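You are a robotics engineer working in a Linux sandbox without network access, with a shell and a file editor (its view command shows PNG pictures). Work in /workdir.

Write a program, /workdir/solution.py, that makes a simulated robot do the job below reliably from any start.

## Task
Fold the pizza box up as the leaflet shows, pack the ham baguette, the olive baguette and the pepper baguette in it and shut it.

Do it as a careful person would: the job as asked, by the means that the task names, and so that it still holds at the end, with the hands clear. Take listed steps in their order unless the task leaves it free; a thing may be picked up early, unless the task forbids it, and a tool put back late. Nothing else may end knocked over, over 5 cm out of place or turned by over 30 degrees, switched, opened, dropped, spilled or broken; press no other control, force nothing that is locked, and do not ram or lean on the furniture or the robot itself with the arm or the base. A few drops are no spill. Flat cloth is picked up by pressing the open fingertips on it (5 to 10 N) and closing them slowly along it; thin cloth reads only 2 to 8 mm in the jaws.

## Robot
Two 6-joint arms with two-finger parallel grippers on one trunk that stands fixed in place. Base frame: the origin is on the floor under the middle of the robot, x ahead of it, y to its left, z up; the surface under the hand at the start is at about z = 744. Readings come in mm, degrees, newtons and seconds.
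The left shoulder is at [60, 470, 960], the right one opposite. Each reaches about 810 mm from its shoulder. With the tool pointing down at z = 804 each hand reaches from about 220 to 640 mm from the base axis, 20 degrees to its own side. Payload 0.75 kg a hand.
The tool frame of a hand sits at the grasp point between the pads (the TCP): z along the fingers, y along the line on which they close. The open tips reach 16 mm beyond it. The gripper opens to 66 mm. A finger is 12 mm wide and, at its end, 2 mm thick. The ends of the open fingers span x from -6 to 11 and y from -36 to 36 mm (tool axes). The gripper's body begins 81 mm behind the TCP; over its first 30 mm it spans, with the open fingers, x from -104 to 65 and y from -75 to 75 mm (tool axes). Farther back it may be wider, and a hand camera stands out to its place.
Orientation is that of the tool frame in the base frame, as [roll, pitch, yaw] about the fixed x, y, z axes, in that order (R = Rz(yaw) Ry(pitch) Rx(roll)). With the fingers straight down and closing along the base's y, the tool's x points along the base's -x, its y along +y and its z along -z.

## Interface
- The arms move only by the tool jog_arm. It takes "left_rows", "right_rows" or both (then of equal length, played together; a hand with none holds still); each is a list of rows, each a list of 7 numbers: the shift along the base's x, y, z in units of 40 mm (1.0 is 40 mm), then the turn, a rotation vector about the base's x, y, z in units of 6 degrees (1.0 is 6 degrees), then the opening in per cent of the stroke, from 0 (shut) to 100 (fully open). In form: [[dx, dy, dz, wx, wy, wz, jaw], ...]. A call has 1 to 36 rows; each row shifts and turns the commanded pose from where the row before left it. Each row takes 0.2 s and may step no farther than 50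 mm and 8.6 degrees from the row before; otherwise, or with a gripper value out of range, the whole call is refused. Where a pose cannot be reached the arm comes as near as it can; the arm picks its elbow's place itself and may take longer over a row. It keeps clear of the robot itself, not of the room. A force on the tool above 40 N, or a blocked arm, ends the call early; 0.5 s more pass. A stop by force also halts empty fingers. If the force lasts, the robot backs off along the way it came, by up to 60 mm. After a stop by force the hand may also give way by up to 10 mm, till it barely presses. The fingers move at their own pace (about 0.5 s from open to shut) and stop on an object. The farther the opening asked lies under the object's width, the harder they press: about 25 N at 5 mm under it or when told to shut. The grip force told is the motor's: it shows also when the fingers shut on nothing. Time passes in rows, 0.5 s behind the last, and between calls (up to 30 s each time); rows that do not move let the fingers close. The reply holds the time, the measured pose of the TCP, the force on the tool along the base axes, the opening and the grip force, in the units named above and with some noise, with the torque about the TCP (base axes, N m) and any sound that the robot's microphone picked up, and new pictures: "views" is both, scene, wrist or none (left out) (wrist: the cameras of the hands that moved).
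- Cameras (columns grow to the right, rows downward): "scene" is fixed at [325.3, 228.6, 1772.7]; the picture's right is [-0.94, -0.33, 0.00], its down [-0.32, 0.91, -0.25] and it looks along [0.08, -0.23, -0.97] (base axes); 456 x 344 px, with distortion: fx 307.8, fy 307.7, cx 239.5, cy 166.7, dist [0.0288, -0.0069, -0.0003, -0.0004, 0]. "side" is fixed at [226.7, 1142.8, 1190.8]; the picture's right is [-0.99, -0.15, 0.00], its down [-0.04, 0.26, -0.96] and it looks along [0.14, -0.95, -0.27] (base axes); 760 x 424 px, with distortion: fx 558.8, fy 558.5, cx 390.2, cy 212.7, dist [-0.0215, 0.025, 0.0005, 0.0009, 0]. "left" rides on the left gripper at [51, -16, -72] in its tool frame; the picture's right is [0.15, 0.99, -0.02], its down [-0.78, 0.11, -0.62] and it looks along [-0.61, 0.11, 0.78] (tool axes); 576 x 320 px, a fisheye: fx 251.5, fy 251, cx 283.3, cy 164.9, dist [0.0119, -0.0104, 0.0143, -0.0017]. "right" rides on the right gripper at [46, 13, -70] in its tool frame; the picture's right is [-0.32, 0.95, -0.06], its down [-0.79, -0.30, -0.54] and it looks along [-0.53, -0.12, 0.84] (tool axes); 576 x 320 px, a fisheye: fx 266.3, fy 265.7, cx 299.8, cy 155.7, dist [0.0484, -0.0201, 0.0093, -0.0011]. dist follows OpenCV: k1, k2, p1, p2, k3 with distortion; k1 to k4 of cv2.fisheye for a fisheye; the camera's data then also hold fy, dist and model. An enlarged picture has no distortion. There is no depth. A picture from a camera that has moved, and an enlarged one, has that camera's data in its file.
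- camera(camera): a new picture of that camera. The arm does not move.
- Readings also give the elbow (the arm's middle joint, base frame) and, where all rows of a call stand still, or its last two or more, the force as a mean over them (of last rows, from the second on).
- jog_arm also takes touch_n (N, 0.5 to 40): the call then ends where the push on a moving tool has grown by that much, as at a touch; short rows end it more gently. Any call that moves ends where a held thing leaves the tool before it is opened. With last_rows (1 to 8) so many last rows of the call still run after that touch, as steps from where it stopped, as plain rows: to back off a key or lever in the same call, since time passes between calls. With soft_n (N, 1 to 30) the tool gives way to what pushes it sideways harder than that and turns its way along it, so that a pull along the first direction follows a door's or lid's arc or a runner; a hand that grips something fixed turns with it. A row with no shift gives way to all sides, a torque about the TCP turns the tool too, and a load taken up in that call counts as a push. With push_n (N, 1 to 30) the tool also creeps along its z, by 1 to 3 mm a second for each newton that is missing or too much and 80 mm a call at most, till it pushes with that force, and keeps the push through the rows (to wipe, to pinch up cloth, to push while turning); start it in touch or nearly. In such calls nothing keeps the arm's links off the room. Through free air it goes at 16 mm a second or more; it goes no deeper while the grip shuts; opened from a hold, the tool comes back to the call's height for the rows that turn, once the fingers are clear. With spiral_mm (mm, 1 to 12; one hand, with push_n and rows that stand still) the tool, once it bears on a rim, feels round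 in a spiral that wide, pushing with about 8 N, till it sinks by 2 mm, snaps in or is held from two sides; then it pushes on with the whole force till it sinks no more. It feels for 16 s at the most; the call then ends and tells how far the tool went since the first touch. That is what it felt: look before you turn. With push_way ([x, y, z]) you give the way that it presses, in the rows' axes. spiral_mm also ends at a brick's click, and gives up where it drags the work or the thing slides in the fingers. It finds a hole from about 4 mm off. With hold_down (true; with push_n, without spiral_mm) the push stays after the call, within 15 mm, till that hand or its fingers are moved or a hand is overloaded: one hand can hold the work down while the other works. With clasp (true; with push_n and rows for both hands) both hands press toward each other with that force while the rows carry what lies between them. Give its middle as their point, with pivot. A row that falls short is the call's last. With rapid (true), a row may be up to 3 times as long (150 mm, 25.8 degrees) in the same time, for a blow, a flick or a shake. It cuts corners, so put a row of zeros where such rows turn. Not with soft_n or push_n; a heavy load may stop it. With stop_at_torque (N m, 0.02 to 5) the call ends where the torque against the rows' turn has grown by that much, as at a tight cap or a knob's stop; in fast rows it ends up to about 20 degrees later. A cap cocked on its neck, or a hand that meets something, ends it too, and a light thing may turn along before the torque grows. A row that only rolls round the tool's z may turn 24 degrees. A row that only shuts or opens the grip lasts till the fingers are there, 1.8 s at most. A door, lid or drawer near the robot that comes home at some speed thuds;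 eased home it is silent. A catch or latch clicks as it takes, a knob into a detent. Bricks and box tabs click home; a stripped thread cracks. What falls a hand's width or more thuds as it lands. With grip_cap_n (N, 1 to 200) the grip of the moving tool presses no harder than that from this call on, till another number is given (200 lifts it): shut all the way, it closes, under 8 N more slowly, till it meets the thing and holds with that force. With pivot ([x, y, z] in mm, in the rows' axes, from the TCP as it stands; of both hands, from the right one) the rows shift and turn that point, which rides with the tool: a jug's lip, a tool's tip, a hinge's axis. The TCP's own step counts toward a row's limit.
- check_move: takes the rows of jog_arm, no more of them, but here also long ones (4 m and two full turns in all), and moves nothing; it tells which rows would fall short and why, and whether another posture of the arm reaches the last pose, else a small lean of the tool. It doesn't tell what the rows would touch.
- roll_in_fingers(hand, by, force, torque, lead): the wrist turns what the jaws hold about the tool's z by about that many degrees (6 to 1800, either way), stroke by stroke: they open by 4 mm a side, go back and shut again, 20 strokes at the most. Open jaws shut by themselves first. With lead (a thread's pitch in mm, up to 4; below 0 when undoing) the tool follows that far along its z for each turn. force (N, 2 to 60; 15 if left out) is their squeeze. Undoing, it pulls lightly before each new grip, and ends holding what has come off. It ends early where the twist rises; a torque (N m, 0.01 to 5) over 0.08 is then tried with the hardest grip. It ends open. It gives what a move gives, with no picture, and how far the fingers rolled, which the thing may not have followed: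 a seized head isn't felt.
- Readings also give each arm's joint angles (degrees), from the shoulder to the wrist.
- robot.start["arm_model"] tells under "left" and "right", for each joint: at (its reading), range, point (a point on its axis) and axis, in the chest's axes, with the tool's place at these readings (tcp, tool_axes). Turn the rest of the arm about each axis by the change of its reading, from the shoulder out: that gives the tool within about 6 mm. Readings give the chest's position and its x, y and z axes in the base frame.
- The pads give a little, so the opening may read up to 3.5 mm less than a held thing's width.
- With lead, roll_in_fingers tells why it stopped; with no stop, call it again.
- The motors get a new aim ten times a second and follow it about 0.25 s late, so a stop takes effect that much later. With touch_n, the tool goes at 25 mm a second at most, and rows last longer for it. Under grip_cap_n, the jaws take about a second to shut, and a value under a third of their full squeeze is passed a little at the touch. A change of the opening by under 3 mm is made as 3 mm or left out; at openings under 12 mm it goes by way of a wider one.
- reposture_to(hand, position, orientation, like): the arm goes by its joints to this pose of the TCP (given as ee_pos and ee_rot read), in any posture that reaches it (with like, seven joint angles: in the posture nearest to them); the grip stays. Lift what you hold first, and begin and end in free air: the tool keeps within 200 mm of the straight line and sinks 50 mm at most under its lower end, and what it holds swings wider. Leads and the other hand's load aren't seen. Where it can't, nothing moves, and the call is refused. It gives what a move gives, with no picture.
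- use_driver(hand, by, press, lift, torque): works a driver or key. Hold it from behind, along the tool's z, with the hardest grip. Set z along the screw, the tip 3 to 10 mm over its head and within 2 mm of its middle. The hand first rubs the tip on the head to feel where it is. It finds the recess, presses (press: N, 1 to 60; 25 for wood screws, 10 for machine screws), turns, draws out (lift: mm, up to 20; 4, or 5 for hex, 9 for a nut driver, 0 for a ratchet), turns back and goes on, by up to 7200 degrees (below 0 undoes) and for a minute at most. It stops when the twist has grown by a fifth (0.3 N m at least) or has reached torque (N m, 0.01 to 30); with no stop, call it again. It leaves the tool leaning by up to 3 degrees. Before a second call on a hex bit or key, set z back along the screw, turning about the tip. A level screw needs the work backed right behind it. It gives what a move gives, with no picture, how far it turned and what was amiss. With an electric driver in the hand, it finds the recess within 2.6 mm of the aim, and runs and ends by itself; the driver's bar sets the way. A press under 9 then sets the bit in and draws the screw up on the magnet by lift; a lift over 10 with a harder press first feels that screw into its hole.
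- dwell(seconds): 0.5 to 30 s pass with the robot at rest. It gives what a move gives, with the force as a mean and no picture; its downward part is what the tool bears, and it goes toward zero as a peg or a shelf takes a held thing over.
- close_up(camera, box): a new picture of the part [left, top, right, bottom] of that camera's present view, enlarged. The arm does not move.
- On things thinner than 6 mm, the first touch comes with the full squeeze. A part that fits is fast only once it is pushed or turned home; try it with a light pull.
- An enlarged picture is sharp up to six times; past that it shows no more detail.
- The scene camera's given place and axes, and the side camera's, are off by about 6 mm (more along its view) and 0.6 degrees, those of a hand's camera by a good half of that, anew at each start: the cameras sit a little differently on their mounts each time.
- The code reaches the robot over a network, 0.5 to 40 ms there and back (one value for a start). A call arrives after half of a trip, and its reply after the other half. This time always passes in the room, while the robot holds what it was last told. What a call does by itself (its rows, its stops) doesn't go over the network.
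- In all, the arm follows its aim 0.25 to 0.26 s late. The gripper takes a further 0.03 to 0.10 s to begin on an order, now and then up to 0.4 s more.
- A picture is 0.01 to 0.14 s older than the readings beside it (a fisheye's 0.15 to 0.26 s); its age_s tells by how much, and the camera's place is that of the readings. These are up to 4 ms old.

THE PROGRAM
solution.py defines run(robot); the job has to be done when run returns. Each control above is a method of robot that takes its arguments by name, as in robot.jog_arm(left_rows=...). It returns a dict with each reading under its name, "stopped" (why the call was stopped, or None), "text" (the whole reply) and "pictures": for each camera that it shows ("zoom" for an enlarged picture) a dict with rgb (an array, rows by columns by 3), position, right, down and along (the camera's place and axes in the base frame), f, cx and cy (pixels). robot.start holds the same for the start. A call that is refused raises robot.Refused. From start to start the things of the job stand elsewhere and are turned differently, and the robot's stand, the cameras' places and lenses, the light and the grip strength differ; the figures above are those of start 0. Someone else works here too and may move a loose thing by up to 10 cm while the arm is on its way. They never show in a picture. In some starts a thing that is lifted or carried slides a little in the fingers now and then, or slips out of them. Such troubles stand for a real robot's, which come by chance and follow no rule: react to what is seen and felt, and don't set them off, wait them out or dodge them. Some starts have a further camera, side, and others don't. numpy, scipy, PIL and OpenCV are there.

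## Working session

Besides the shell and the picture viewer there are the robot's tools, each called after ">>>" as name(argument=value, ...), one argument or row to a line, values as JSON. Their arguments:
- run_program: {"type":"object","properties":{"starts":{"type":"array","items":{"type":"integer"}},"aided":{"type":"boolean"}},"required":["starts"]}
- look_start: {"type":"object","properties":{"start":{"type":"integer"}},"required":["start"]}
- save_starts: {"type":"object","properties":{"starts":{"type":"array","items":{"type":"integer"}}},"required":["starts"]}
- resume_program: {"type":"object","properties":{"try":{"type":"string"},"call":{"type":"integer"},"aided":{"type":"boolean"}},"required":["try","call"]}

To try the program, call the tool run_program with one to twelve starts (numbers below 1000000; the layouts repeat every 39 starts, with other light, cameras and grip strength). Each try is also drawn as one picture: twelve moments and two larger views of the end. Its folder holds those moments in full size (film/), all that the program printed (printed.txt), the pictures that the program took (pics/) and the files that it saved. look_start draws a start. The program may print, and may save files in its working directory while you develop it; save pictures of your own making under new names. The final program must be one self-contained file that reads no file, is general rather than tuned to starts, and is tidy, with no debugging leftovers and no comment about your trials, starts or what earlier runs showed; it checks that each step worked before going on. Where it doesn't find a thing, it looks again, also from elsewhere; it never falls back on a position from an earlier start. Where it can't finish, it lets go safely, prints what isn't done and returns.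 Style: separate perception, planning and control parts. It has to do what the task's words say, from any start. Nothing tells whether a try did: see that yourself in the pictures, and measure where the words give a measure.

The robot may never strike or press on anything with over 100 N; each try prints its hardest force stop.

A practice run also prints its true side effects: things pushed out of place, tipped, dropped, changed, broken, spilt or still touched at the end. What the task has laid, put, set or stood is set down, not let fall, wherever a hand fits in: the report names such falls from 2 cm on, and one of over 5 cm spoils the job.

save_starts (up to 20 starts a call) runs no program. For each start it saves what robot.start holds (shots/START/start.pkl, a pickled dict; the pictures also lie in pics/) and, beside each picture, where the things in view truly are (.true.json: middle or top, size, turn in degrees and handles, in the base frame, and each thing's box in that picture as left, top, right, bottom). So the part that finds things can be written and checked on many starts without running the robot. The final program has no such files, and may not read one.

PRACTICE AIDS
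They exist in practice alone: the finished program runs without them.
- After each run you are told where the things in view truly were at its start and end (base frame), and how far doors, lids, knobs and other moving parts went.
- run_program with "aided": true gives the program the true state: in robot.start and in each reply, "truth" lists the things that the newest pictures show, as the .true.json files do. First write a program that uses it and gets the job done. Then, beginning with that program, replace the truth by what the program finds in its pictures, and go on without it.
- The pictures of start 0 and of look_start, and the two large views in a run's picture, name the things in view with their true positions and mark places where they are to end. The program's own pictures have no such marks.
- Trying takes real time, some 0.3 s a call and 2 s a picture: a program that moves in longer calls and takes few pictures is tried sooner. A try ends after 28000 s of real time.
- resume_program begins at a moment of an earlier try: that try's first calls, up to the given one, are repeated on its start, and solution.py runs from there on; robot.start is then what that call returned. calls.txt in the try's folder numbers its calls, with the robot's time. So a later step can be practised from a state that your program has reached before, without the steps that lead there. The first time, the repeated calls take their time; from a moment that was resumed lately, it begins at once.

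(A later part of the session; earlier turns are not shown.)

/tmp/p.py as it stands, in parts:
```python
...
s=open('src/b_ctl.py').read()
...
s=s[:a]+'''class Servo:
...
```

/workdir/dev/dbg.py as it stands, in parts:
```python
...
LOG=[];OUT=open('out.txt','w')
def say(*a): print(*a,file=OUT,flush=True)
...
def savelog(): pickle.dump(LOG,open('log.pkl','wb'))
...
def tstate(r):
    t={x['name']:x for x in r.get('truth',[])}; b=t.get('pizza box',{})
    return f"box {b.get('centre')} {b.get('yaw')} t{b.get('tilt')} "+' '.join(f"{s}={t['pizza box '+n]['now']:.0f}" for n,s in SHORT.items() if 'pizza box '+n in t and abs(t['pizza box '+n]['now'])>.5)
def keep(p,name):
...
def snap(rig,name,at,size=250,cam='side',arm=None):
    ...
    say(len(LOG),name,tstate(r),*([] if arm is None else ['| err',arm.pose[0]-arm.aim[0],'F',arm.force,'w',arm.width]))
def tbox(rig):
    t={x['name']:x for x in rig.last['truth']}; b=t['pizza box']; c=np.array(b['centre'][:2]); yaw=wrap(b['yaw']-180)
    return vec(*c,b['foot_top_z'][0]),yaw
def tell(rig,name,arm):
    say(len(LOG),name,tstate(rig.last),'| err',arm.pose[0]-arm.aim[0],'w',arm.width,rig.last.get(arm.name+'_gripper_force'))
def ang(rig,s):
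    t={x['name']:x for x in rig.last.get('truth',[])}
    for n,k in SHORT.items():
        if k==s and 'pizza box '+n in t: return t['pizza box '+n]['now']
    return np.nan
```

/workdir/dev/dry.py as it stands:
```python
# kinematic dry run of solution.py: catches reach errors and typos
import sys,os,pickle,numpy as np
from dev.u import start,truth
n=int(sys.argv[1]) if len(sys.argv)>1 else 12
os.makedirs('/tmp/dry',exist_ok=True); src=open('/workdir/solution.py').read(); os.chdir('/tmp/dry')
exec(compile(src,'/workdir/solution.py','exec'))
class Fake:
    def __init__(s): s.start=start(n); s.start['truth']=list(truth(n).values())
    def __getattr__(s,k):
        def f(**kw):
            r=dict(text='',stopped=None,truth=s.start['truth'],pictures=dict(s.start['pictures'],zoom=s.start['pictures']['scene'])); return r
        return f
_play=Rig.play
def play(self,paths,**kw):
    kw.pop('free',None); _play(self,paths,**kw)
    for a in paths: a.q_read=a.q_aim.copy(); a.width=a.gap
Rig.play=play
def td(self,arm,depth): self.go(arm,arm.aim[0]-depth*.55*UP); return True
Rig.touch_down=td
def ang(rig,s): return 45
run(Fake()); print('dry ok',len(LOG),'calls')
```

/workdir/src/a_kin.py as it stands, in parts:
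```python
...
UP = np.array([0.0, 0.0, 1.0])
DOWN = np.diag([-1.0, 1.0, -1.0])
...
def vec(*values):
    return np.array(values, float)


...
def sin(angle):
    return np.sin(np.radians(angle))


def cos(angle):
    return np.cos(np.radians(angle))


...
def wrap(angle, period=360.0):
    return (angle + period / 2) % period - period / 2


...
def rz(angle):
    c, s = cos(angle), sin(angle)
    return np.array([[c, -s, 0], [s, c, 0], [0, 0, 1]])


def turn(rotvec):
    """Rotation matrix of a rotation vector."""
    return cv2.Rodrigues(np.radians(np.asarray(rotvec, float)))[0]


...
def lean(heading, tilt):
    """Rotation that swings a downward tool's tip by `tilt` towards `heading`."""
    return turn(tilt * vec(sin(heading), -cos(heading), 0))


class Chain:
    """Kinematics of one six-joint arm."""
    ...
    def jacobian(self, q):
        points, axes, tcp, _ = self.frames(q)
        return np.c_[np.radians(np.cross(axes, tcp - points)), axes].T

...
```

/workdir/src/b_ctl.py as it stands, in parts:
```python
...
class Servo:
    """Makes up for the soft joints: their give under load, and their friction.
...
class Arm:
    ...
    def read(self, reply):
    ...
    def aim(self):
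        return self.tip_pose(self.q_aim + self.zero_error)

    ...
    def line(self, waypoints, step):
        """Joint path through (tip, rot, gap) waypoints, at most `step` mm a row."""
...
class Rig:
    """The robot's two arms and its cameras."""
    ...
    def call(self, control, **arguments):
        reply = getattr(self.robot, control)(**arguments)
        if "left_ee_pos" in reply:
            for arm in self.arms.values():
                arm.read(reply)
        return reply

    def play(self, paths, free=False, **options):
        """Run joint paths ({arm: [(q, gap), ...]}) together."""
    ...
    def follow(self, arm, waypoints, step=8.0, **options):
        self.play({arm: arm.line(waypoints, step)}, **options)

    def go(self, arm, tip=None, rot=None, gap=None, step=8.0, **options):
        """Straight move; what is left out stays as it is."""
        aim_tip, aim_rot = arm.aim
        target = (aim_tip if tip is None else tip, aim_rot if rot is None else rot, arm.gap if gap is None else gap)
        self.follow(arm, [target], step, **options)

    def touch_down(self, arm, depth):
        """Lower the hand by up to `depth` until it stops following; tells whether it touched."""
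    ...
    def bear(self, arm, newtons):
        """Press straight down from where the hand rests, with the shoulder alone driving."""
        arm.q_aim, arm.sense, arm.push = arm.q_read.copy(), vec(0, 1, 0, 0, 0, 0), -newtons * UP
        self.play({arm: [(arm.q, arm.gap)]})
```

```bash
cd /workdir && ./last 4 420
```

```text
runs/016_start12
True [-8.6 47.4 7.4]
15 L box [396, -51, 733] -175 t0 | err [-0.3 0. -0.8] w 39.6 0.3
18 0 box [396, -51, 733] -175 t0 | err [-3. 2. 2.9] w 65.3 0.0
 F [-11.5 -9.4 13. ]
19 5 box [396, -51, 733] -175 t0 | err [-1.8 -0.7 -1.1] w 66 0.1
 F [ 3.2 8.4 -8.4]
20 10 box [396, -51, 733] -175 t0 Rs=2 | err [-1.9 -1.6 -2.3] w 66 0.0
 F [-3. -1.4 -9.3]
21 t10 box [396, -51, 733] -175 t0 Rs=2
23 off box [396, -51, 733] -175 t0 Rs=1 | err [-1.4 0.9 -0.6] w 66 0.1
1.3
26 1.3 box [397, -51, 733] -175 t0 Rs=1 | err [-2.4 2.2 1.8] w 65.7 0.0
 F [-9.8 -9.4 9.3]
27 10.65 box [397, -51, 733] -175 t0 Rs=3 | err [-1.5 -1.1 -2.5] w 66 0.2
 F [-1.2 0.4 -8.8]
28 20 box [397, -51, 733] -175 t0 Rs=7 | err [-3.2 -1.7 -5. ] w 66 0.1
 F [ -2.5 -0.6 -10.7]
29 t20 box [397, -51, 733] -175 t0 Rs=7
31 off box [397, -51, 733] -175 t0 Rs=1 | err [-1.4 -0.5 -1.4] w 66 0.0
1.0
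34 1 box [399, -50, 733] -174 t0 Rs=1 | err [-4.3 0.7 1.8] w 65.3 0.0
 F [-11.2 -9.4 13.6]
35 15.5 box [399, -50, 733] -174 t0 Rs=2 | err [-1.6 -1.9 -3. ] w 66 0.1
 F [-2.2 -1.3 -8.7]
36 30 box [399, -50, 733] -174 t0 Rs=7 | err [-5.6 -2.6 -7.2] w 66 0.5
 F [ -3.2 3. -10.3]
37 t30 box [399, -50, 733] -174 t0 Rs=7
39 off box [399, -50, 733] -174 t0 | err [-1.4 -0.4 -2.1] w 66 0.1
0.1
42 0.1 box [400, -48, 733] -174 t0 | err [-3.7 0.8 2.7] w 65.3 0.1
 F [-12.9 -10.3 16.6]
43 22.55 box [400, -49, 733] -174 t0 Rs=4 | err [-3.9 -2.1 -4.8] w 66 0.0
 F [-3.7 -1.4 -9.4]
44 45 box [402, -49, 733] -173 t0 | err [-1.4 -1.1 -1.7] w 66 0.1
 F [-2.1 -1.8 -7. ]
45 t45 box [402, -49, 733] -173 t0 
47 off box [401, -49, 733] -173 t0 | err [-1. -0.1 -1.6] w 66 0.1
0.0
 # 50 ['stops so far: 1, the hardest at 40 N', 'stopped in row 6 (right hand): the force on the tool passed its limit at 40 N (the readings are from after the stop); the commanded pose is now the measured one']
    self.play({arm: arm.line(waypoints, step)}, **options)
    ~~~~~~~~~^^^^^^^^^^^^^^^^^^^^^^^^^^^^^^^^^^^^^^^^^^^^^
  File "solution.py", line 299, in play
    raise Trouble(f"a move was stopped: {reply['stopped'] or 'out of reach'}")
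<run_path>.Trouble: a move was stopped: stopped in row 6 (right hand): the force on the tool passed its limit at 40 N (the readings are from after the stop); the commanded pose is now the measured one
```

View /tmp/m.png

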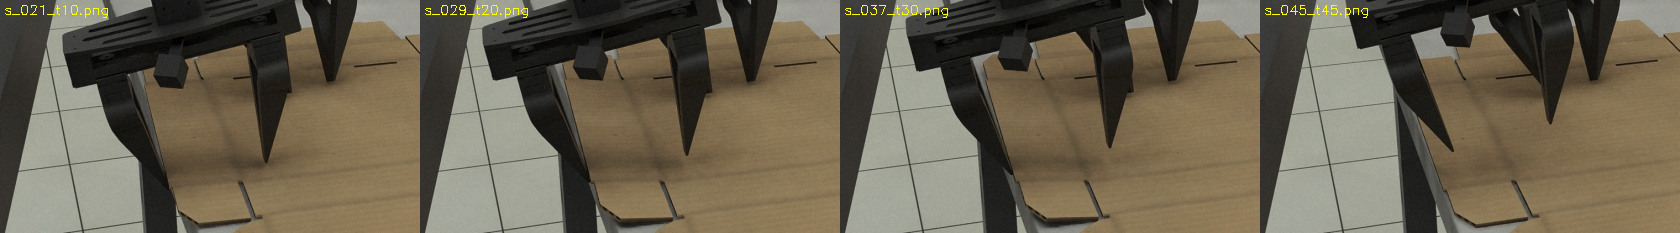

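```bash
cd /workdir && cat > dev/forces.py <<'EOF'
import sys,pickle,glob
exec(open('/workdir/src/a_kin.py').read()); exec(open('/workdir/src/b_ctl.py').read())
np.set_printoptions(precision=1,suppress=True,linewidth=170)
L=pickle.load(open(glob.glob(f'/workdir/runs/{sys.argv[1]}_*/log.pkl')[0],'rb')); h=sys.argv[2]; c=Chain([60,470*(1 if h=='left' else -1),960])
for i in range(int(sys.argv[3])-1,int(sys.argv[4])):
    r=L[i]; s=r['st'][h]
    if r['name']!='jog_arm': continue
    J=c.jacobian(s['q_read']); Jt=np.c_[np.degrees(J[:3].T)/1000,J[3:].T]
    tau=Jt@np.r_[r[h+'_contact_force'],r[h+'_wrist_torque']]
    t={x['name']:x for x in r.get('truth',[])}
    print(i+1,'tau',np.round(tau*10),'dq',np.round(10*(s['q_read']-L[i-1]['st'][h]['q_read'])),'e/g',np.round(10*(s['q_read']-s['q_aim'])/Servo.GIVE),[t[n]['now'] for n in t if 'now' in t[n] and abs(t[n]['now'])>.1])
EOF
./py dev/forces.py 016 right 18 47; ./py dev/forces.py 014 right 20 29;  ./py dev/forces.py 010 right 39 53
```

```text
18 tau [ 16. -25.  34.   4.  23.   1.] dq [-11.   8. -18.  11.   6. -24.] e/g [ 17. -26.  14.  10.   8.   1.] []
19 tau [ 10.  12. -25.   2. -20.   0.] dq [-4. -1.  0.  3.  4. -8.] e/g [ 2.  3. 12. 11. -1. -2.] []
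20 tau [ 7. 40. 27.  3.  3. -0.] dq [-1. -4. -0.  1.  6. -3.] e/g [ 2. 12. 12.  8.  2. -1.] [1.8]
22 tau [  1.   1. -38.  -1. -20.   1.] dq [ 16. -14.  24. -11. -15.  28.] e/g [ -6. -10.  38.  -1. -34.   0.] [1.3]
23 tau [ 1. 31. 23.  1.  1.  0.] dq [   6. -104.  -11.   39.  115.  -42.] e/g [ 4.  2.  4.  8. -9. -1.] [1.3]
25 tau [  4. -18.  36.   2.  26.   1.] dq [  -8.  116.    3.  -40. -115.   41.] e/g [ -5. -15.   2.   8.  10.  -2.] [1.3]
26 tau [ 10. -13.  36.   4.  21.   1.] dq [-10.   9. -19.   3.   7. -14.] e/g [ 18. -12.  -3.   1.  11.   2.] [1.3]
27 tau [ 5. 35. 17.  3. -0.  0.] dq [-4. -6.  1.  3. 10. -5.] e/g [ 6. 17.  2. -4.  5.  3.] [2.8]
28 tau [ 7. 44. 26.  3.  1. -0.] dq [-1. -8.  1.  4.  7. -5.] e/g [ 12.  28.  25.  -7. -16.   4.] [6.8]
30 tau [  3.   7. -32.  -1. -18.  -0.] dq [ 14. -16.  23.  -6. -10.  16.] e/g [ -3.  -2.  33.  -6. -27.  -1.] [1.0]
31 tau [-1. 27. 16. -0. -1. -0.] dq [  8. -96.  -1.  30.  94. -28.] e/g [  5.  -8.  57.  -4. -44.   1.] [1.0]
33 tau [  1. -26.  29.   1.  24.   1.] dq [  -9.  116.   -1.  -37. -112.   40.] e/g [ -3. -23.  31.  -0.  -7.   0.] [1.0]
34 tau [ 13. -24.  36.   6.  26.   2.] dq [ -8.   9. -19.   4.  11. -10.] e/g [ 27. -21.  31.  -7.  12.   6.] [1.0]
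35 tau [ 5. 37. 24.  2.  2. -0.] dq [ -7. -10.  -2.   8.  13. -18.] e/g [ 4. 15. 23. -5. -9.  2.] [1.5]
36 tau [18. 37. 15.  5. -5. -0.] dq [ -2.  -9.  -4.  11.  17. -17.] e/g [ 16.  37.  41.   3. -16.   0.] [7.1]
38 tau [ -0.   7. -32.  -1. -18.   0.] dq [ 13. -17.  19.  -7.  -8.  20.] e/g [ -4.   5.  15.   2. -14.  -2.] []
39 tau [-3. 33. 21. -0.  0. -0.] dq [ 12. -85.   1.  23.  84. -16.] e/g [  5.   7.  23.   0. -18.   1.] []
41 tau [  4. -28.  48.   3.  33.   2.] dq [ -13.  114.    2.  -39. -116.   32.] e/g [ -2. -25.  20.  -5.  18.   4.] []
42 tau [ 16. -33.  37.   5.  29.   2.] dq [-11.   9. -19.  14.   8. -27.] e/g [ 16. -26.  20.  14.  21.   1.] []
43 tau [ 9. 42. 30.  4.  4. -0.] dq [ -5. -14.  -3.   7.  23. -14.] e/g [11. 27. 18.  2.  3.  3.] [4.3]
44 tau [ 2. 31. 24.  2.  3.  0.] dq [-13. -20. -12.   9.  20. -25.] e/g [  2.  -2.  48.  -3. -33.   2.] []
46 tau [  1.   4. -36.  -1. -20.  -0.] dq [ 17. -10.  20.  -9.  -7.  21.] e/g [  3.   8.  17. -12. -25.   1.] []
47 tau [  2.   4. -36.  -1. -25.  -0.] dq [ 19. -78.  13.  19.  66.  -5.] e/g [  4.   2.  29.  -2. -26.  -0.] []
20 tau [-35. -12. -60.   2. -49.  -1.] dq [  3. -28.  56.   7. -33. -15.] e/g [-14.   9. -34.  -1. -16.  -3.] [0.6]
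21 tau [-26.  10. -10.  -6. -19.  -1.] dq [ 0. -2.  5. -0. -4. -0.] e/g [-13.  -3.  11.  -1. -36.  -3.] [0.4]
22 tau [-42.   8. -42.  -4. -47.  -1.] dq [ 0. -1. -2. -4.  5.  3.] e/g [-12.   6. -10. -10. -20.  -2.] [1.9]
23 tau [-45.   5. -49.  -2. -52.  -1.] dq [-0. -4.  4.  0. -1. -1.] e/g [-12.   5.  16.  -8. -32.  -3.] [3.7]
24 tau [-37.   9. -37.  -3. -42.  -1.] dq [-0. -3.  2. -2.  3.  3.] e/g [-13.  13.  15. -11. -27.  -2.] [5.0]
26 tau [-47.   6. -52.  -2. -54.  -0.] dq [-0. -4.  3. -1.  1.  2.] e/g [-16.  26.   3. -12. -28.  -2.] [7.6]
27 tau [-21.   4. -39.   2. -40.   0.] dq [ 9. -7.  5.  0.  9.  5.] e/g [ 18.  26.  -1. -10.  12.   0.] []
28 tau [ 7. 35. 23. -4.  2.  0.] dq [ -2. -35.  -5.  -7.  28.  18.] e/g [ 10.   6. -35.  -8.  13.   0.] []
39 tau [-25.  -4.  13.  -9.   5.  -0.] dq [-9.  2. -0. -9.  0. -3.] e/g [-33.  14.  -5. -27.   6.  -0.] [1.1]
40 tau [-27.  19.  -7.  -9. -16.  -0.] dq [ 0. -4.  0. -2.  4.  1.] e/g [-33.  10.  -5. -29.  10.  -0.] [0.6, 1.1]
41 tau [-29.  24.  -1. -11. -14.  -1.] dq [-0. -3. -0. -0.  4.  1.] e/g [-35.  11.  -8. -27.  16.  -1.] [0.3, 1.0, 1.1]
42 tau [-33.  18. -12. -10. -19.   0.] dq [ 0. -3. -0. -1.  2.  4.] e/g [-34.  11.  -9. -27.  14.   1.] [0.5, 1.3, 1.1]
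43 tau [-31.  16. -11.  -9. -17.   0.] dq [ 0. -5.  0. -2.  4.  4.] e/g [-34.  10.  -5. -27.  11.   1.] [0.8, 1.6, 1.1]
45 tau [-28.  13. -20.  -7. -22.   0.] dq [-0. -5.  0. -1.  5.  1.] e/g [-34.  10.  -6. -24.  13.   1.] [1.1, 2.0, 1.1]
46 tau [-33.  13.  -9. -10. -16.   0.] dq [-1. -7.  0. -3.  6.  0.] e/g [-40.   4.  -2. -26.  14.  -0.] [1.5, 2.8, 1.1]
47 tau [-33.  10. -20.  -9. -21.  -0.] dq [-0. -6. -1. -2.  7.  1.] e/g [-41.   7. -11. -24.  20.  -2.] [1.7, 3.6, 1.1]
48 tau [-33.  22.  10. -13.  -3.   0.] dq [ 0. -7. -3. -6. 10.  9.] e/g [-40.  10. -30. -32.  33.   1.] [2.4, 4.1, 1.1]
50 tau [-31.  23.  12. -13.  -6.  -0.] dq [ 1. -9. -0. -5.  4.  5.] e/g [-37.  -0. -28. -38.  14.   2.] [3.0, 5.0, 1.1]
51 tau [-5. 28. 18. -4. -0.  0.] dq [ 9. -1. -0. 10.  2. -1.] e/g [ -2.  -7. -31. -13.  22.   2.] [1.1]
52 tau [ 0. 29. 17. -2. -3.  0.] dq [  0. -40.  -5. -10.  44.  18.] e/g [ -1.   5. -22.  -5.   6.   2.] [1.1]
```

```bash
cd /workdir && cat > src/c_box.py <<'EOF'

# ======================================================================================
# The box: its cut, in the frame of its base (x to the far side, y to the front wall)
# ======================================================================================

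CARD = 3.2


def mirrored(half):
    return half + [(-x, y) for x, y in reversed(half)]


def cut_panels():
    """Each panel's parent, a point on its crease, its way from the crease, and its flat outline."""
    panels = {
        "base": (None, (0, 0), (0, 1), mirrored([(91.5, -96.5), (91.5, 96.5)])),
        "front": ("base", (0, 96.5), (0, 1), mirrored([(93, 96.5), (93, 144.5)])),
        "rim": ("front", (0, 144.5), (0, 1), mirrored([(88.6, 144.5), (88.6, 151.4)])),
        "inner": ("rim", (0, 151.4), (0, 1), mirrored([(88.6, 151.4), (86, 196.4)])),
        "back": ("base", (0, -96.5), (0, -1), mirrored([(91, -145), (91, -96.5)])),
        "lid": ("back", (0, -145), (0, -1), mirrored([(87.3, -326.2), (87.3, -145)])),
        "flap": ("lid", (0, -326.2), (0, -1), mirrored([(70.7, -365.3), (82, -326.2)]))}
    for s, side in ((1, "far"), (-1, "near")):
        for name, parent, crease, way, outline in (
                (side, "base", (91.5, 0), (1, 0), [(91.5, -93.2), (139.5, -93.2), (139.5, 93.2), (91.5, 93.2)]),
                (side + " front ear", side, (116.3, 93.2), (0, 1),
                 [(94.8, 93.2), (137.9, 93.2), (137.9, 132.5), (128, 152.3), (94.8, 152.3)]),
                (side + " back ear", side, (116.3, -93.2), (0, -1),
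                 [(94.8, -147.5), (128, -147.5), (137.9, -129), (137.9, -93.2), (94.8, -93.2)]),
                (side + " wing", "lid", (87.3, -236), (1, 0),
                 [(87.3, -318.5), (127.2, -304.3), (127.2, -194), (120.5, -180), (112, -166.5), (102.5, -156.5),
                  (87.3, -150.5)])):
            panels[name] = (parent, (s * crease[0], crease[1]), (s * way[0], way[1]),
                            [(s * x, y) for x, y in outline][::s])
    return {name: (parent, vec(*crease, 0), vec(*way, 0), np.c_[outline, np.zeros(len(outline))])
            for name, (parent, crease, way, outline) in panels.items()}


PANELS = cut_panels()


class Box:
    """Where the box stands (the table's point under its middle) and how far each crease is folded."""

    def __init__(self, origin, yaw, folds=None):
        self.origin, self.yaw = np.array(origin, float), float(yaw)
        self.folds = dict(folds or dict.fromkeys(PANELS, 0.0))

    @property
    def rot(self):
        return rz(self.yaw)

    def at(self, x, y, z=0.0):
        return self.origin + self.rot @ vec(x, y, z)

    def local(self, points):
        return (points - self.origin) @ self.rot

    def folded(self, changes):
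        return Box(self.origin, self.yaw, {**self.folds, **changes})

    def frame(self, name):
        """Rotation and shift that take a panel's flat coordinates to the base frame."""
        parent, crease, way, _ = PANELS[name]
        if parent is None:
            return self.rot, self.origin + CARD / 2 * UP
        rot, shift = self.frame(parent)
        fold = turn(self.folds[name] * vec(way[1], -way[0], 0))
        return rot @ fold, shift + rot @ (crease - fold @ crease)

    def place(self, name, points):
        rot, shift = self.frame(name)
        return np.asarray(points, float) @ rot.T + shift

EOF
python3 - <<'EOF'
s=open('dev/dbg.py').read()
a=s.index('def tbox'); b=s.index('def tell')
s=s[:a]+'''NAMES={'right side':'near','left side':'far','right front ear':'near front ear','left front ear':'far front ear','right back ear':'near back ear','left back ear':'far back ear','front wall':'front','wall top':'rim','inner wall':'inner','back wall':'back','lid':'lid','left lid wing':'far wing','right lid wing':'near wing','lid flap':'flap'}
TF=dict.fromkeys(PANELS,0.)
def truebox(r):
    t={x['name']:x for x in r['truth']}; b=t['pizza box']; seen={m:t['pizza box '+n] for n,m in NAMES.items() if 'pizza box '+n in t}
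    TF.update({m:v['now'] for m,v in seen.items()})
    z=(sum(b['foot_top_z'])+b['centre'][2])/3-1.6
    def ok(m):
        p=PANELS[m][0]; return p=='base' or p in seen and ok(p)
    f=lambda x:np.concatenate([x[:2]-b['centre'][:2],[wrap(x[2]-b['yaw']+180)]]+[(Box([*x[:2],z],x[2],TF).place(m,PANELS[m][1])-v['pivot'])[:2] for m,v in seen.items() if ok(m)])
    x=least_squares(f,[*b['centre'][:2],wrap(b['yaw']-180)]).x; return Box([*x[:2],z],x[2],TF)
def tbox(rig):
    b=truebox(rig.last); return b.origin,b.yaw
'''+s[b:]
s=s.replace("""{t['pizza box '+n]['now']:.0f}" for""","""{t['pizza box '+n]['now']:.3g}" for""")
s=s.replace("""f"box {b.get('centre')} {b.get('yaw')} t{b.get('tilt')} \"""","""(f"box {b['centre'][0]:.0f},{b['centre'][1]:.0f},{wrap(b['yaw']-180):.0f} "+(f"t{b['tilt']} " if b['tilt'] else '') if b else '')""")
open('dev/dbg.py','w').write(s)
EOF
cat > dev/e6.py <<'EOF'
def run(robot):
    rig=Rig(robot); L,R=rig.left,rig.right
    R.zero_error=vec(1.97,.5,-.3,-5.24,-.8,4.6); L.zero_error=vec(-1.33,.25,-.5,4.6,.73,-.8)
    try:
        for p,pl in zip(([380,-200,900],[300,-330,850],[450,-300,900],[400,-250,820]),([380,200,900],[300,130,850],[450,150,900],[400,50,820])):
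            rig.play({R:R.line([(vec(*p),rz(60)@DOWN,66)],30),L:L.line([(vec(*pl),lean(-55,20)@rz(-55)@DOWN,66)],30)},free=True)
        o,yaw=tbox(rig); B=rz(yaw); W=lambda x,y,z:o+B@vec(x,y,z)
        rig.go(L,W(-30,-45,20),lean(-62,25)@rz(-62)@DOWN,66,step=15,free=True)
        say(rig.touch_down(L,25),B.T@(L.pose[0]-o)); rig.bear(L,22); tell(rig,'L',L)
        at=W(125,-70,10)
        def pose(x,z,ln):
            Rt=B@lean(180,ln)@lean(90,28)@rz(90)@DOWN
            return W(x,-70,z)+Rt[:,1]*33-Rt[:,0]*6*np.sign(-Rt[2,0]),Rt,66
        def down(ln,N):
            rig.follow(R,[pose(148,30,ln)],step=15,free=True); rig.follow(R,[pose(148,8,ln)],free=True)
            rig.touch_down(R,15); z=R.pose[0][2]-pose(0,0,ln)[0][2]; rig.bear(R,N); say('lean',ln,'z',z.round(1)); return z
        def wedge(ln,N):
            z=down(ln,N)
            for x in(138,133,128,123):
                rig.follow(R,[pose(x,z,ln)],step=2); tell(rig,x,R)
            snap(rig,f'w{ln}',at,150); return z
        def off():
            rig.go(R,R.aim[0]+B@vec(22,0,0),step=3); R.push[:]=0; rig.go(R,R.aim[0]+20*UP); tell(rig,'off',R)
        done=False
        for ln in(15,30):
            o,yaw=tbox(rig); B=rz(yaw); z=wedge(ln,8)
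            if ang(rig,'Ls')>2: done=True; break
            off()
        if not done:
          for ln in(22,15):
            o,yaw=tbox(rig); B=rz(yaw)
            z=down(8,2); rig.follow(R,[pose(132,z,8)],step=2); R.push[:]=0; rig.follow(R,[pose(132,z+6,8)],step=2); tell(rig,'up',R); off()
            z=wedge(ln,5)
            if ang(rig,'Ls')>2: done=True; break
            off()
        if not done: return
        rig.follow(R,[pose(123,z,40)],step=3); tell(rig,'lean',R); R.push[:]=0
        for top in(20,30,45,60,90,90,105,120,135):
            o,yaw=tbox(rig); B=rz(yaw)
            a0=max(ang(rig,'Ls')-20,3)
            P=lambda a,r:pose(91.5+r*cos(a)+1.6*sin(a),z+1+r*sin(a),np.interp(a,[20,90],[40,15]))
            if top>20: rig.follow(R,[pose(150,60,30),P(a0,60)])
            rig.follow(R,[P(a,36) for a in np.linspace(a0,top,12)],step=4)
            snap(rig,f't{top}',at,300,arm=R)
            rig.follow(R,[P(a,36) for a in np.linspace(top,max(top-40,8),6)],step=4);tell(rig,'back',R)
            rig.follow(R,[P(max(top-40,8),65)])
            if top==90: rig.call('dwell',seconds=20); say(ang(rig,'Ls'))
            if ang(rig,'Ls')<4: z=wedge(20,5); rig.follow(R,[pose(123,z,40)],step=3); R.push[:]=0; rig.follow(R,[P(a,36) for a in np.linspace(3,top+20,12)],step=4);tell(rig,'again',R); rig.follow(R,[P(top,65)])
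    finally: savelog()
EOF
./mk dev/e6.py; ./dry
```

```text
    rig.follow(R,[pose(123,z,40)],step=3); tell(rig,'lean',R); R.push[:]=0
  File "/workdir/solution.py", line 308, in follow
    self.play({arm: arm.line(waypoints, step)}, **options)
  File "/workdir/solution.py", line 245, in line
    raise Trouble(f"the {self.name} hand cannot reach {np.round(to_tip)}")
Trouble: the right hand cannot reach [ 507. -110.  754.]
```

```bash
cd /workdir && sed -i 's/rig.bear(L,22); tell/rig.bear(L,8); rig.go(L,L.aim[0]+vec(0,-45,0),step=3); rig.bear(L,22); tell/; s/W(-30,-45,20),lean(-62,25)/W(-40,-35,20),lean(-62,28)/; s/z,40)/z,35)/g; s/\[40,15\]/[35,15]/; s/W(x,-70,z)/W(x,-75,z)/' dev/e6.py; ./mk dev/e6.py; ./dry
```

```text
    rig.follow(R,[pose(123,z,35)],step=3); tell(rig,'lean',R); R.push[:]=0
  File "/workdir/solution.py", line 308, in follow
    self.play({arm: arm.line(waypoints, step)}, **options)
  File "/workdir/solution.py", line 245, in line
    raise Trouble(f"the {self.name} hand cannot reach {np.round(to_tip)}")
Trouble: the right hand cannot reach [ 506. -115.  752.]
```

>>> run_program(
  starts=[12],
  aided=true,
)

```text
start 12: the program crashed; ended at 39 s after 30 calls; force stops 0; side effects: order box is still touched; picture: runs/017_start12/film.png
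truly, at the start (base frame, mm): pizza box middle [404.0, -52.0, 733.0], turned -177.0 degrees; ham baguette middle [377.0, 336.0, 745.0], turned 61.0 degrees; pizza box inside top [404.0, -53.0, 734.0], turned -177.0 degrees; olive baguette middle [536.0, 302.0, 745.0], turned -81.0 degrees; pepper baguette middle [449.0, 300.0, 745.0], turned -126.0 degrees; pizza box right side middle [289.0, -58.0, 733.0], turned to 0.0 degrees (shut 90.0, open 0.0); pizza box right front ear middle [281.0, 64.0, 733.0], turned to -0.0 degrees (shut 90.0, open 0.0); pizza box right back ear middle [296.0, -178.0, 733.0], turned to 0.0 degrees (shut 90.0, open 0.0); baking tray middle [466.0, 314.0, 737.0], turned 85.0 degrees; pizza box front wall middle [397.0, 69.0, 733.0], turned to -0.0 degrees (shut 90.0, open 0.0); pizza box back wall middle [411.0, -172.0, 733.0], turned to -0.0 degrees (shut 90.0, open 0.0); pizza box wall top middle [395.0, 96.0, 733.0], turned to -0.0 degrees (shut 90.0, open 0.0); pizza box inner wall middle [394.0, 123.0, 733.0], turned to 0.0 degrees (shut 90.0, open 0.0); pizza box left side middle [519.0, -45.0, 733.0], turned to 0.0 degrees (shut 90.0, open 0.0); pizza box right lid wing middle [313.0, -297.0, 733.0], turned to 0.0 degrees (shut 90.0, open 0.0); pizza box left front ear middle [512.0, 78.0, 733.0], turned to -0.0 degrees (shut 90.0, open 0.0)
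truly, at the end (base frame, mm): pizza box middle [403.0, -95.0, 733.0], turned -176.0 degrees; ham baguette middle [377.0, 336.0, 745.0], turned 61.0 degrees; pizza box inside top [403.0, -97.0, 734.0], turned -176.0 degrees; olive baguette middle [536.0, 302.0, 745.0], turned -81.0 degrees; pepper baguette middle [449.0, 300.0, 745.0], turned -126.0 degrees; pizza box left back ear middle [526.0, -207.0, 733.0], turned to 0.0 degrees (shut 90.0, open 0.0); pizza box right side middle [287.0, -103.0, 733.0], turned to 0.0 degrees (shut 90.0, open 0.0); pizza box left side middle [518.0, -87.0, 733.0], turned to 0.0 degrees (shut 90.0, open 0.0); pizza box back wall middle [411.0, -215.0, 733.0], turned to 0.0 degrees (shut 90.0, open 0.0); pizza box right back ear middle [296.0, -223.0, 733.0], turned to 0.0 degrees (shut 90.0, open 0.0); pizza box front wall middle [394.0, 26.0, 733.0], turned to 0.0 degrees (shut 90.0, open 0.0); pizza box left lid wing middle [525.0, -327.0, 733.0], turned to 0.0 degrees (shut 90.0, open 0.0); pizza box right front ear middle [279.0, 19.0, 733.0], turned to 0.0 degrees (shut 90.0, open 0.0); leaflet middle [703.0, -77.0, 864.0], turned -78.0 degrees; pizza box wall top middle [393.0, 53.0, 733.0], turned to 0.0 degrees (shut 90.0, open 0.0); pizza box left front ear middle [510.0, 35.0, 733.0], turned to 0.0 degrees (shut 90.0, open 0.0)
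truly, parts that move: pizza box right side turns from 90 (shut) to 0 (open) degrees: 0 at the start, 0 to 0 on the way, 0 at the end; pizza box right front ear turns from 90 (shut) to 0 (open) degrees: -0 at the start, -0 to -0 on the way, 0 at the end; pizza box right back ear turns from 90 (shut) to 0 (open) degrees: 0 at the start, 0 to 0 on the way, 0 at the end; pizza box front wall turns from 90 (shut) to 0 (open) degrees: -0 at the start, -0 to -0 on the way, 0 at the end; pizza box back wall turns from 90 (shut) to 0 (open) degrees: -0 at the start, -0 to -0 on the way, 0 at the end; pizza box wall top turns from 90 (shut) to 0 (open) degrees: -0 at the start, -0 to -0 on the way, 0 at the end; pizza box inner wall turns from 90 (shut) to 0 (open) degrees: 0 at the start, 0 to 0 on the way, 0 at the end; pizza box left side turns from 90 (shut) to 0 (open) degrees: 0 at the start, 0 to 0.2 on the way, 0 at the end
Traceback (most recent call last):
  File "solution.py", line 480, in run
    o,yaw=tbox(rig); B=rz(yaw); z=wedge(ln,8)
                                  ~~~~~^^^^^^
  File "solution.py", line 472, in wedge
    z=down(ln,N)
  File "solution.py", line 469, in down
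    rig.follow(R,[pose(148,30,ln)],step=15,free=True); rig.follow(R,[pose(148,8,ln)],free=True)
    ~~~~~~~~~~^^^^^^^^^^^^^^^^^^^^^^^^^^^^^^^^^^^^^^^
  File "solution.py", line 308, in follow
    self.play({arm: arm.line(waypoints, step)}, **options)
                    ~~~~~~~~^^^^^^^^^^^^^^^^^
  File "solution.py", line 245, in line
    raise Trouble(f"the {self.name} hand cannot reach {np.round(to_tip)}")
<run_path>.Trouble: the right hand cannot reach [ 528. -156.  780.]
```

```bash
cd /workdir && ./last 4 420
```

```text
runs/017_start12
True [-40.1 -36.9 8.3]
14 L box 407,-91,5 | err [ 0.3 -0.4 -0.4] w 65.7 0.0
lean 15 z -0.0
24 138 box 407,-91,5 | err [ 3.5 -2. -0.1] w 66 0.1
25 133 box 407,-92,5 | err [ 6.7 -2.5 -0.3] w 66 0.5
26 128 box 405,-94,4 | err [ 8.8 -5.6 -0.1] w 66 0.3
27 123 box 403,-95,4 | err [11.2 -7. -0.2] w 66 0.2
28 w15 box 403,-95,4 
30 off box 403,-95,4 | err [ 3.2 -3.1 1.1] w 66 0.0
    self.play({arm: arm.line(waypoints, step)}, **options)
                    ~~~~~~~~^^^^^^^^^^^^^^^^^
  File "solution.py", line 245, in line
    raise Trouble(f"the {self.name} hand cannot reach {np.round(to_tip)}")
<run_path>.Trouble: the right hand cannot reach [ 528. -156.  780.]
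```

View /tmp/m.png

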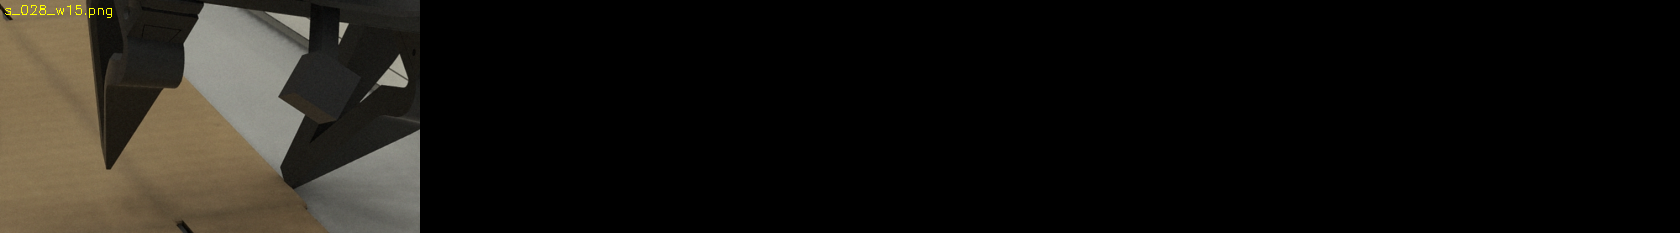

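```bash
cd /workdir && sed -i 's/for ln in(15,30):/for ln in():/; s/z,35)/z,30)/g; s/\[35,15\]/[30,15]/; s/pose(150,60,30),P(a0,60)/pose(150,60,20),P(a0,56)/; s/vec(0,-45,0)/vec(-12,-55,0)/; s/,65)/,58)/g' dev/e6.py; ./mk dev/e6.py; python3 - <<'EOF'
s=open('/workdir/dev/dry.py').read()
s=s.replace("run(Fake())","""if os.environ.get('SH'):
    _tb=tbox
    def tbox(rig):
        o,y=_tb(rig); return o+(len(LOG)>8)*vec(*eval(os.environ['SH']),0),y
if os.environ.get('A'): ang=lambda rig,s:float(os.environ['A'])
run(Fake())""")
open('/workdir/dev/dry.py','w').write(s)
EOF
SH=-10,-50 A=20 ./dry
```

```text
    rig.follow(R,[P(max(top-40,8),58)])
  File "/workdir/solution.py", line 308, in follow
    self.play({arm: arm.line(waypoints, step)}, **options)
  File "/workdir/solution.py", line 245, in line
    raise Trouble(f"the {self.name} hand cannot reach {np.round(to_tip)}")
Trouble: the right hand cannot reach [ 520. -164.  759.]
```

```bash
cd /workdir && sed -i 's/lean(90,28)/lean(90,38)/; s/z,30)/z,28)/g; s/\[30,15\]/[28,15]/' dev/e6.py; ./mk dev/e6.py; SH=-10,-50 A=20 ./dry;  SH=-10,-50 A=1 ./dry
```

```text
dry ok 73 calls
dry ok 47 calls
```

>>> run_program(
  starts=[12],
  aided=true,
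)

```text
start 12: the program ran to its end; ended at 369 s after 228 calls; force stops 0; side effects: order box is still touched; picture: runs/018_start12/film.png
truly, at the start (base frame, mm): pizza box middle [404.0, -52.0, 733.0], turned -177.0 degrees; ham baguette middle [377.0, 336.0, 745.0], turned 61.0 degrees; pizza box inside top [404.0, -53.0, 734.0], turned -177.0 degrees; olive baguette middle [536.0, 302.0, 745.0], turned -81.0 degrees; pepper baguette middle [449.0, 300.0, 745.0], turned -126.0 degrees; pizza box right side middle [289.0, -58.0, 733.0], turned to 0.0 degrees (shut 90.0, open 0.0); pizza box right front ear middle [281.0, 64.0, 733.0], turned to -0.0 degrees (shut 90.0, open 0.0); pizza box right back ear middle [296.0, -178.0, 733.0], turned to 0.0 degrees (shut 90.0, open 0.0); baking tray middle [466.0, 314.0, 737.0], turned 85.0 degrees; pizza box front wall middle [397.0, 69.0, 733.0], turned to -0.0 degrees (shut 90.0, open 0.0); pizza box back wall middle [411.0, -172.0, 733.0], turned to -0.0 degrees (shut 90.0, open 0.0); pizza box wall top middle [395.0, 96.0, 733.0], turned to -0.0 degrees (shut 90.0, open 0.0); pizza box inner wall middle [394.0, 123.0, 733.0], turned to 0.0 degrees (shut 90.0, open 0.0); pizza box left side middle [519.0, -45.0, 733.0], turned to 0.0 degrees (shut 90.0, open 0.0); pizza box right lid wing middle [313.0, -297.0, 733.0], turned to 0.0 degrees (shut 90.0, open 0.0); pizza box left front ear middle [512.0, 78.0, 733.0], turned to -0.0 degrees (shut 90.0, open 0.0)
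truly, at the end (base frame, mm): pizza box middle [385.0, -116.0, 733.0], turned 174.0 degrees; ham baguette middle [377.0, 336.0, 745.0], turned 61.0 degrees; pizza box inside top [385.0, -118.0, 734.0], turned 174.0 degrees; olive baguette middle [536.0, 302.0, 745.0], turned -81.0 degrees; pepper baguette middle [449.0, 300.0, 745.0], turned -126.0 degrees; pizza box back wall middle [374.0, -236.0, 733.0], turned to 0.0 degrees (shut 90.0, open 0.0); pizza box right side middle [270.0, -105.0, 733.0], turned to 0.0 degrees (shut 90.0, open 0.0); pizza box right back ear middle [259.0, -224.0, 733.0], turned to 0.0 degrees (shut 90.0, open 0.0); pizza box left back ear middle [489.0, -247.0, 733.0], turned to 0.0 degrees (shut 90.0, open 0.0); pizza box left side middle [500.0, -127.0, 733.0], turned to 0.0 degrees (shut 90.0, open 0.0); pizza box front wall middle [397.0, 4.0, 733.0], turned to 0.0 degrees (shut 90.0, open 0.0); pizza box lid middle [363.0, -351.0, 733.0], turned to -0.0 degrees (shut 90.0, open 0.0); pizza box right front ear middle [282.0, 17.0, 733.0], turned to 0.0 degrees (shut 90.0, open 0.0); pizza box wall top middle [400.0, 32.0, 733.0], turned to -0.0 degrees (shut 90.0, open 0.0); pizza box left lid wing middle [468.0, -364.0, 733.0], turned to -0.0 degrees (shut 90.0, open 0.0); pizza box right lid wing middle [257.0, -344.0, 733.0], turned to 0.0 degrees (shut 90.0, open 0.0)
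truly, parts that move: pizza box right side turns from 90 (shut) to 0 (open) degrees: 0 at the start, 0 to 0 on the way, 0 at the end; pizza box right front ear turns from 90 (shut) to 0 (open) degrees: -0 at the start, -0 to -0 on the way, 0 at the end; pizza box right back ear turns from 90 (shut) to 0 (open) degrees: 0 at the start, 0 to 0 on the way, 0 at the end; pizza box front wall turns from 90 (shut) to 0 (open) degrees: -0 at the start, -0 to -0 on the way, 0 at the end; pizza box back wall turns from 90 (shut) to 0 (open) degrees: -0 at the start, -0 to -0 on the way, 0 at the end; pizza box wall top turns from 90 (shut) to 0 (open) degrees: -0 at the start, -0 to -0 on the way, -0 at the end; pizza box inner wall turns from 90 (shut) to 0 (open) degrees: 0 at the start, 0 to 0 on the way, 0 at the end; pizza box left side turns from 90 (shut) to 0 (open) degrees: 0 at the start, 0 to 9.4 on the way, 0 at the end
```

```bash
cd /workdir && ./last 4 420
```

```text
runs/018_start12
True [-39.6 -37.8 8.2]
15 L box 401,-99,5 | err [ 0.2 0. -0.4] w 65.7 0.1
lean 8 z 0.4
25 up box 400,-100,5 Ls=9.4 | err [ 6.4 -0.7 1.6] w 66 0.5
27 off box 400,-100,5 | err [2.1 1. 0.4] w 66 0.1
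lean 22 z 0.5
36 138 box 400,-100,5 | err [ 2.1 -0.6 0.2] w 66 0.1
37 133 box 400,-100,5 | err [ 5.6 -0.1 0.5] w 66 0.0
38 128 box 399,-102,4 Ls=2.3 | err [ 9. -1.9 1.6] w 66 0.4
39 123 box 397,-103,4 Ls=3.1 | err [10.9 -4.2 2.3] w 66 0.2
40 w22 box 397,-103,4 Ls=3.1
41 lean box 396,-103,3 | err [10.8 -4.4 -0.1] w 66 0.4
43 t20 box 395,-105,2 | err [ 4.3 -0.1 1.6] F [19.8 5.4 -8.7] w 66.0
44 back box 395,-105,2 | err [ 2. -0.1 0.7] w 66 0.1
lean 20 z 0.3
54 138 box 395,-105,3 | err [2.1 0.2 0.4] w 66 0.0
55 133 box 395,-105,3 | err [ 4.6 -0.3 0.3] w 66 0.4
56 128 box 394,-105,2 Ls=3.4 | err [ 8.7 -0.5 2.5] w 66 0.2
57 123 box 394,-107,2 Ls=4.1 | err [12. -2.5 3.2] w 66 0.1
58 w20 box 394,-107,2 Ls=4.1
60 again box 393,-107,1 | err [ 1.8 0.4 -0. ] w 66 0.1
64 t30 box 393,-107,2 | err [2. 0.9 0.6] F [18.6 3.9 -7.1] w 66.0
65 back box 393,-107,2 | err [ 3.8 0.2 -1.2] w 66 0.1
lean 20 z 0.5
75 138 box 393,-107,2 | err [ 3.9 -0.8 -0.2] w 66 0.0
76 133 box 393,-107,2 Ls=1.8 | err [ 8. -0.7 1.3] w 66 0.0
77 128 box 393,-108,1 Ls=3.9 | err [11.3 -2.2 2.5] w 66 0.2
78 123 box 391,-109,1 Ls=4.8 | err [14.2 -5. 3.5] w 66 0.6
79 w20 box 391,-109,0 Ls=4.8
81 again box 391,-110,0 | err [ 1.6 -0.3 -1. ] w 66 0.2
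85 t45 box 391,-109,0 | err [ 1.7 0.4 -0.6] F [16.1 5. -6.6] w 66.0
86 back box 391,-109,0 | err [ 2.6 -0. -1.5] w 66 0.1
lean 20 z 0.5
95 138 box 391,-109,0 | err [ 3.9 -0.4 -0.2] w 66 0.0
96 133 box 391,-109,0 Ls=1.3 | err [ 8.1 -0.5 0.8] w 66 0.0
97 128 box 391,-110,0 Ls=3.8 | err [11.6 -1.9 2.3] w 66 0.1
98 123 box 389,-111,-1 Ls=4.4 | err [14.4 -4.7 3.2] w 66 0.1
99 w20 box 389,-111,-1 Ls=4.4
101 again box 389,-111,-1 | err [ 1.6 -0.6 -1.4] w 66 0.1
105 t60 box 389,-111,-1 | err [ 1.5 0.1 -1.8] F [14.6 4. -6. ] w 66.0
106 back box 389,-111,-1 | err [ 0.9 -1. -2.8] w 66 0.1
lean 20 z 0.6
115 138 box 389,-111,-1 | err [ 3.8 -1.1 -0.1] w 66 0.0
116 133 box 389,-111,-1 Ls=0.6 | err [ 8.4 -1.1 0. ] w 66 0.8
117 128 box 389,-112,-1 Ls=3.4 | err [12. -2. 2.1] w 66 0.2
118 123 box 388,-113,-2 Ls=5 | err [15.1 -4.9 3.4] w 66 0.0
119 w20 box 388,-113,-2 Ls=5
121 again box 388,-113,-2 | err [ 1.4 -0.7 -1.3] w 66 0.1
125 t90 box 388,-113,-2 | err [ 1.1 -0.8 -2.8] F [13.1 2.9 -6.5] w 66.0
126 back box 388,-113,-2 | err [ 1.8 -0.3 -2.9] w 66 0.1
0.0
lean 20 z 0.5
136 138 box 389,-112,-2 | err [ 4.9 -2.4 -0.3] w 66 0.0
137 133 box 389,-112,-2 Ls=0.8 | err [ 9.1 -2.5 0.2] w 66 0.1
138 128 box 388,-112,-2 Ls=3.7 | err [13.2 -3. 2.6] w 66 0.0
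139 123 box 388,-113,-2 Ls=5.4 | err [16.7 -4.9 3.8] w 66 0.0
140 w20 box 388,-113,-2 Ls=5.4
142 again box 387,-113,-3 | err [ 1.6 0.2 -1.8] w 66 0.1
146 t90 box 387,-113,-3 | err [ 1.5 0.1 -1.4] F [13.1 3.7 -7.3] w 66.0
147 back box 387,-113,-3 | err [ 1.7 0. -2.2] w 66 0.1
0.0
lean 20 z 0.7
157 138 box 388,-113,-2 | err [ 5.1 -1.8 -0.2] w 66 0.1
158 133 box 388,-113,-2 Ls=0.9 | err [ 9.2 -2.1 0.2] w 66 0.2
159 128 box 388,-113,-3 Ls=3.6 | err [13.4 -2.7 2.2] w 66 0.1
160 123 box 387,-114,-3 Ls=6 | err [16.6 -4.4 4.1] w 66 0.5
161 w20 box 387,-114,-3 Ls=6
163 again box 387,-114,-4 | err [ 1.6 0.2 -1.2] w 66 0.0
167 t105 box 387,-114,-3 | err [ 1.7 -1.1 -0.9] F [13.7 3.5 -6.6] w 66.0
168 back box 387,-114,-3 | err [ 1.7 -1.1 -2.1] w 66 0.0
lean 20 z 0.5
178 138 box 387,-114,-3 | err [ 4.8 -2.3 -0. ] w 66 0.1
179 133 box 387,-114,-3 Ls=0.8 | err [ 8.4 -2.7 0.5] w 66 0.5
180 128 box 387,-114,-3 Ls=4.4 | err [12.8 -3.4 3.2] w 66 0.1
181 123 box 386,-114,-4 Ls=6.5 | err [16. -5.3 4.6] w 66 0.3
182 w20 box 386,-114,-4 Ls=6.5
184 again box 386,-115,-4 | err [ 2. -0.2 1.1] w 66 0.0
188 t120 box 386,-115,-4 | err [ 1.8 -0. 0.1] F [12.6 3.5 -7.3] w 66.0
189 back box 386,-115,-4 | err [ 1.5 -0.4 -0.5] w 66 0.0
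lean 20 z 0.7
199 138 box 387,-114,-4 | err [ 4.4 -2. -0.2] w 66 0.0
200 133 box 387,-114,-4 Ls=2.4 | err [ 8.5 -2.7 1.3] w 66 0.2
201 128 box 386,-115,-4 Ls=5.4 | err [12.7 -3.4 4.2] w 66 0.4
202 123 box 386,-115,-5 Ls=7.3 | err [16.4 -4.9 5.4] w 66 0.0
203 w20 box 386,-115,-5 Ls=7.3
205 again box 385,-116,-5 | err [ 1.8 -0.8 0.4] w 66 0.1
209 t135 box 386,-115,-5 | err [ 2. -1.4 0.2] F [4. 0.1 3.7] w 66.0
210 back box 386,-115,-5 | err [ 2.1 -1.7 0.3] w 66 0.1
lean 20 z 0.4
220 138 box 386,-115,-5 | err [ 4.4 -3.3 0.2] w 66 0.0
221 133 box 386,-115,-5 Ls=2.3 | err [ 8.7 -3.6 2. ] w 66 0.5
222 128 box 386,-115,-5 Ls=5.6 | err [13.1 -4. 4.4] w 66 0.4
223 123 box 386,-116,-5 Ls=8.5 | err [16.7 -5.8 6.6] w 66 0.4
224 w20 box 386,-116,-5 Ls=8.5
227 again box 385,-116,-6 | err [ 2.6 -0.9 1.7] w 66 0.0
```

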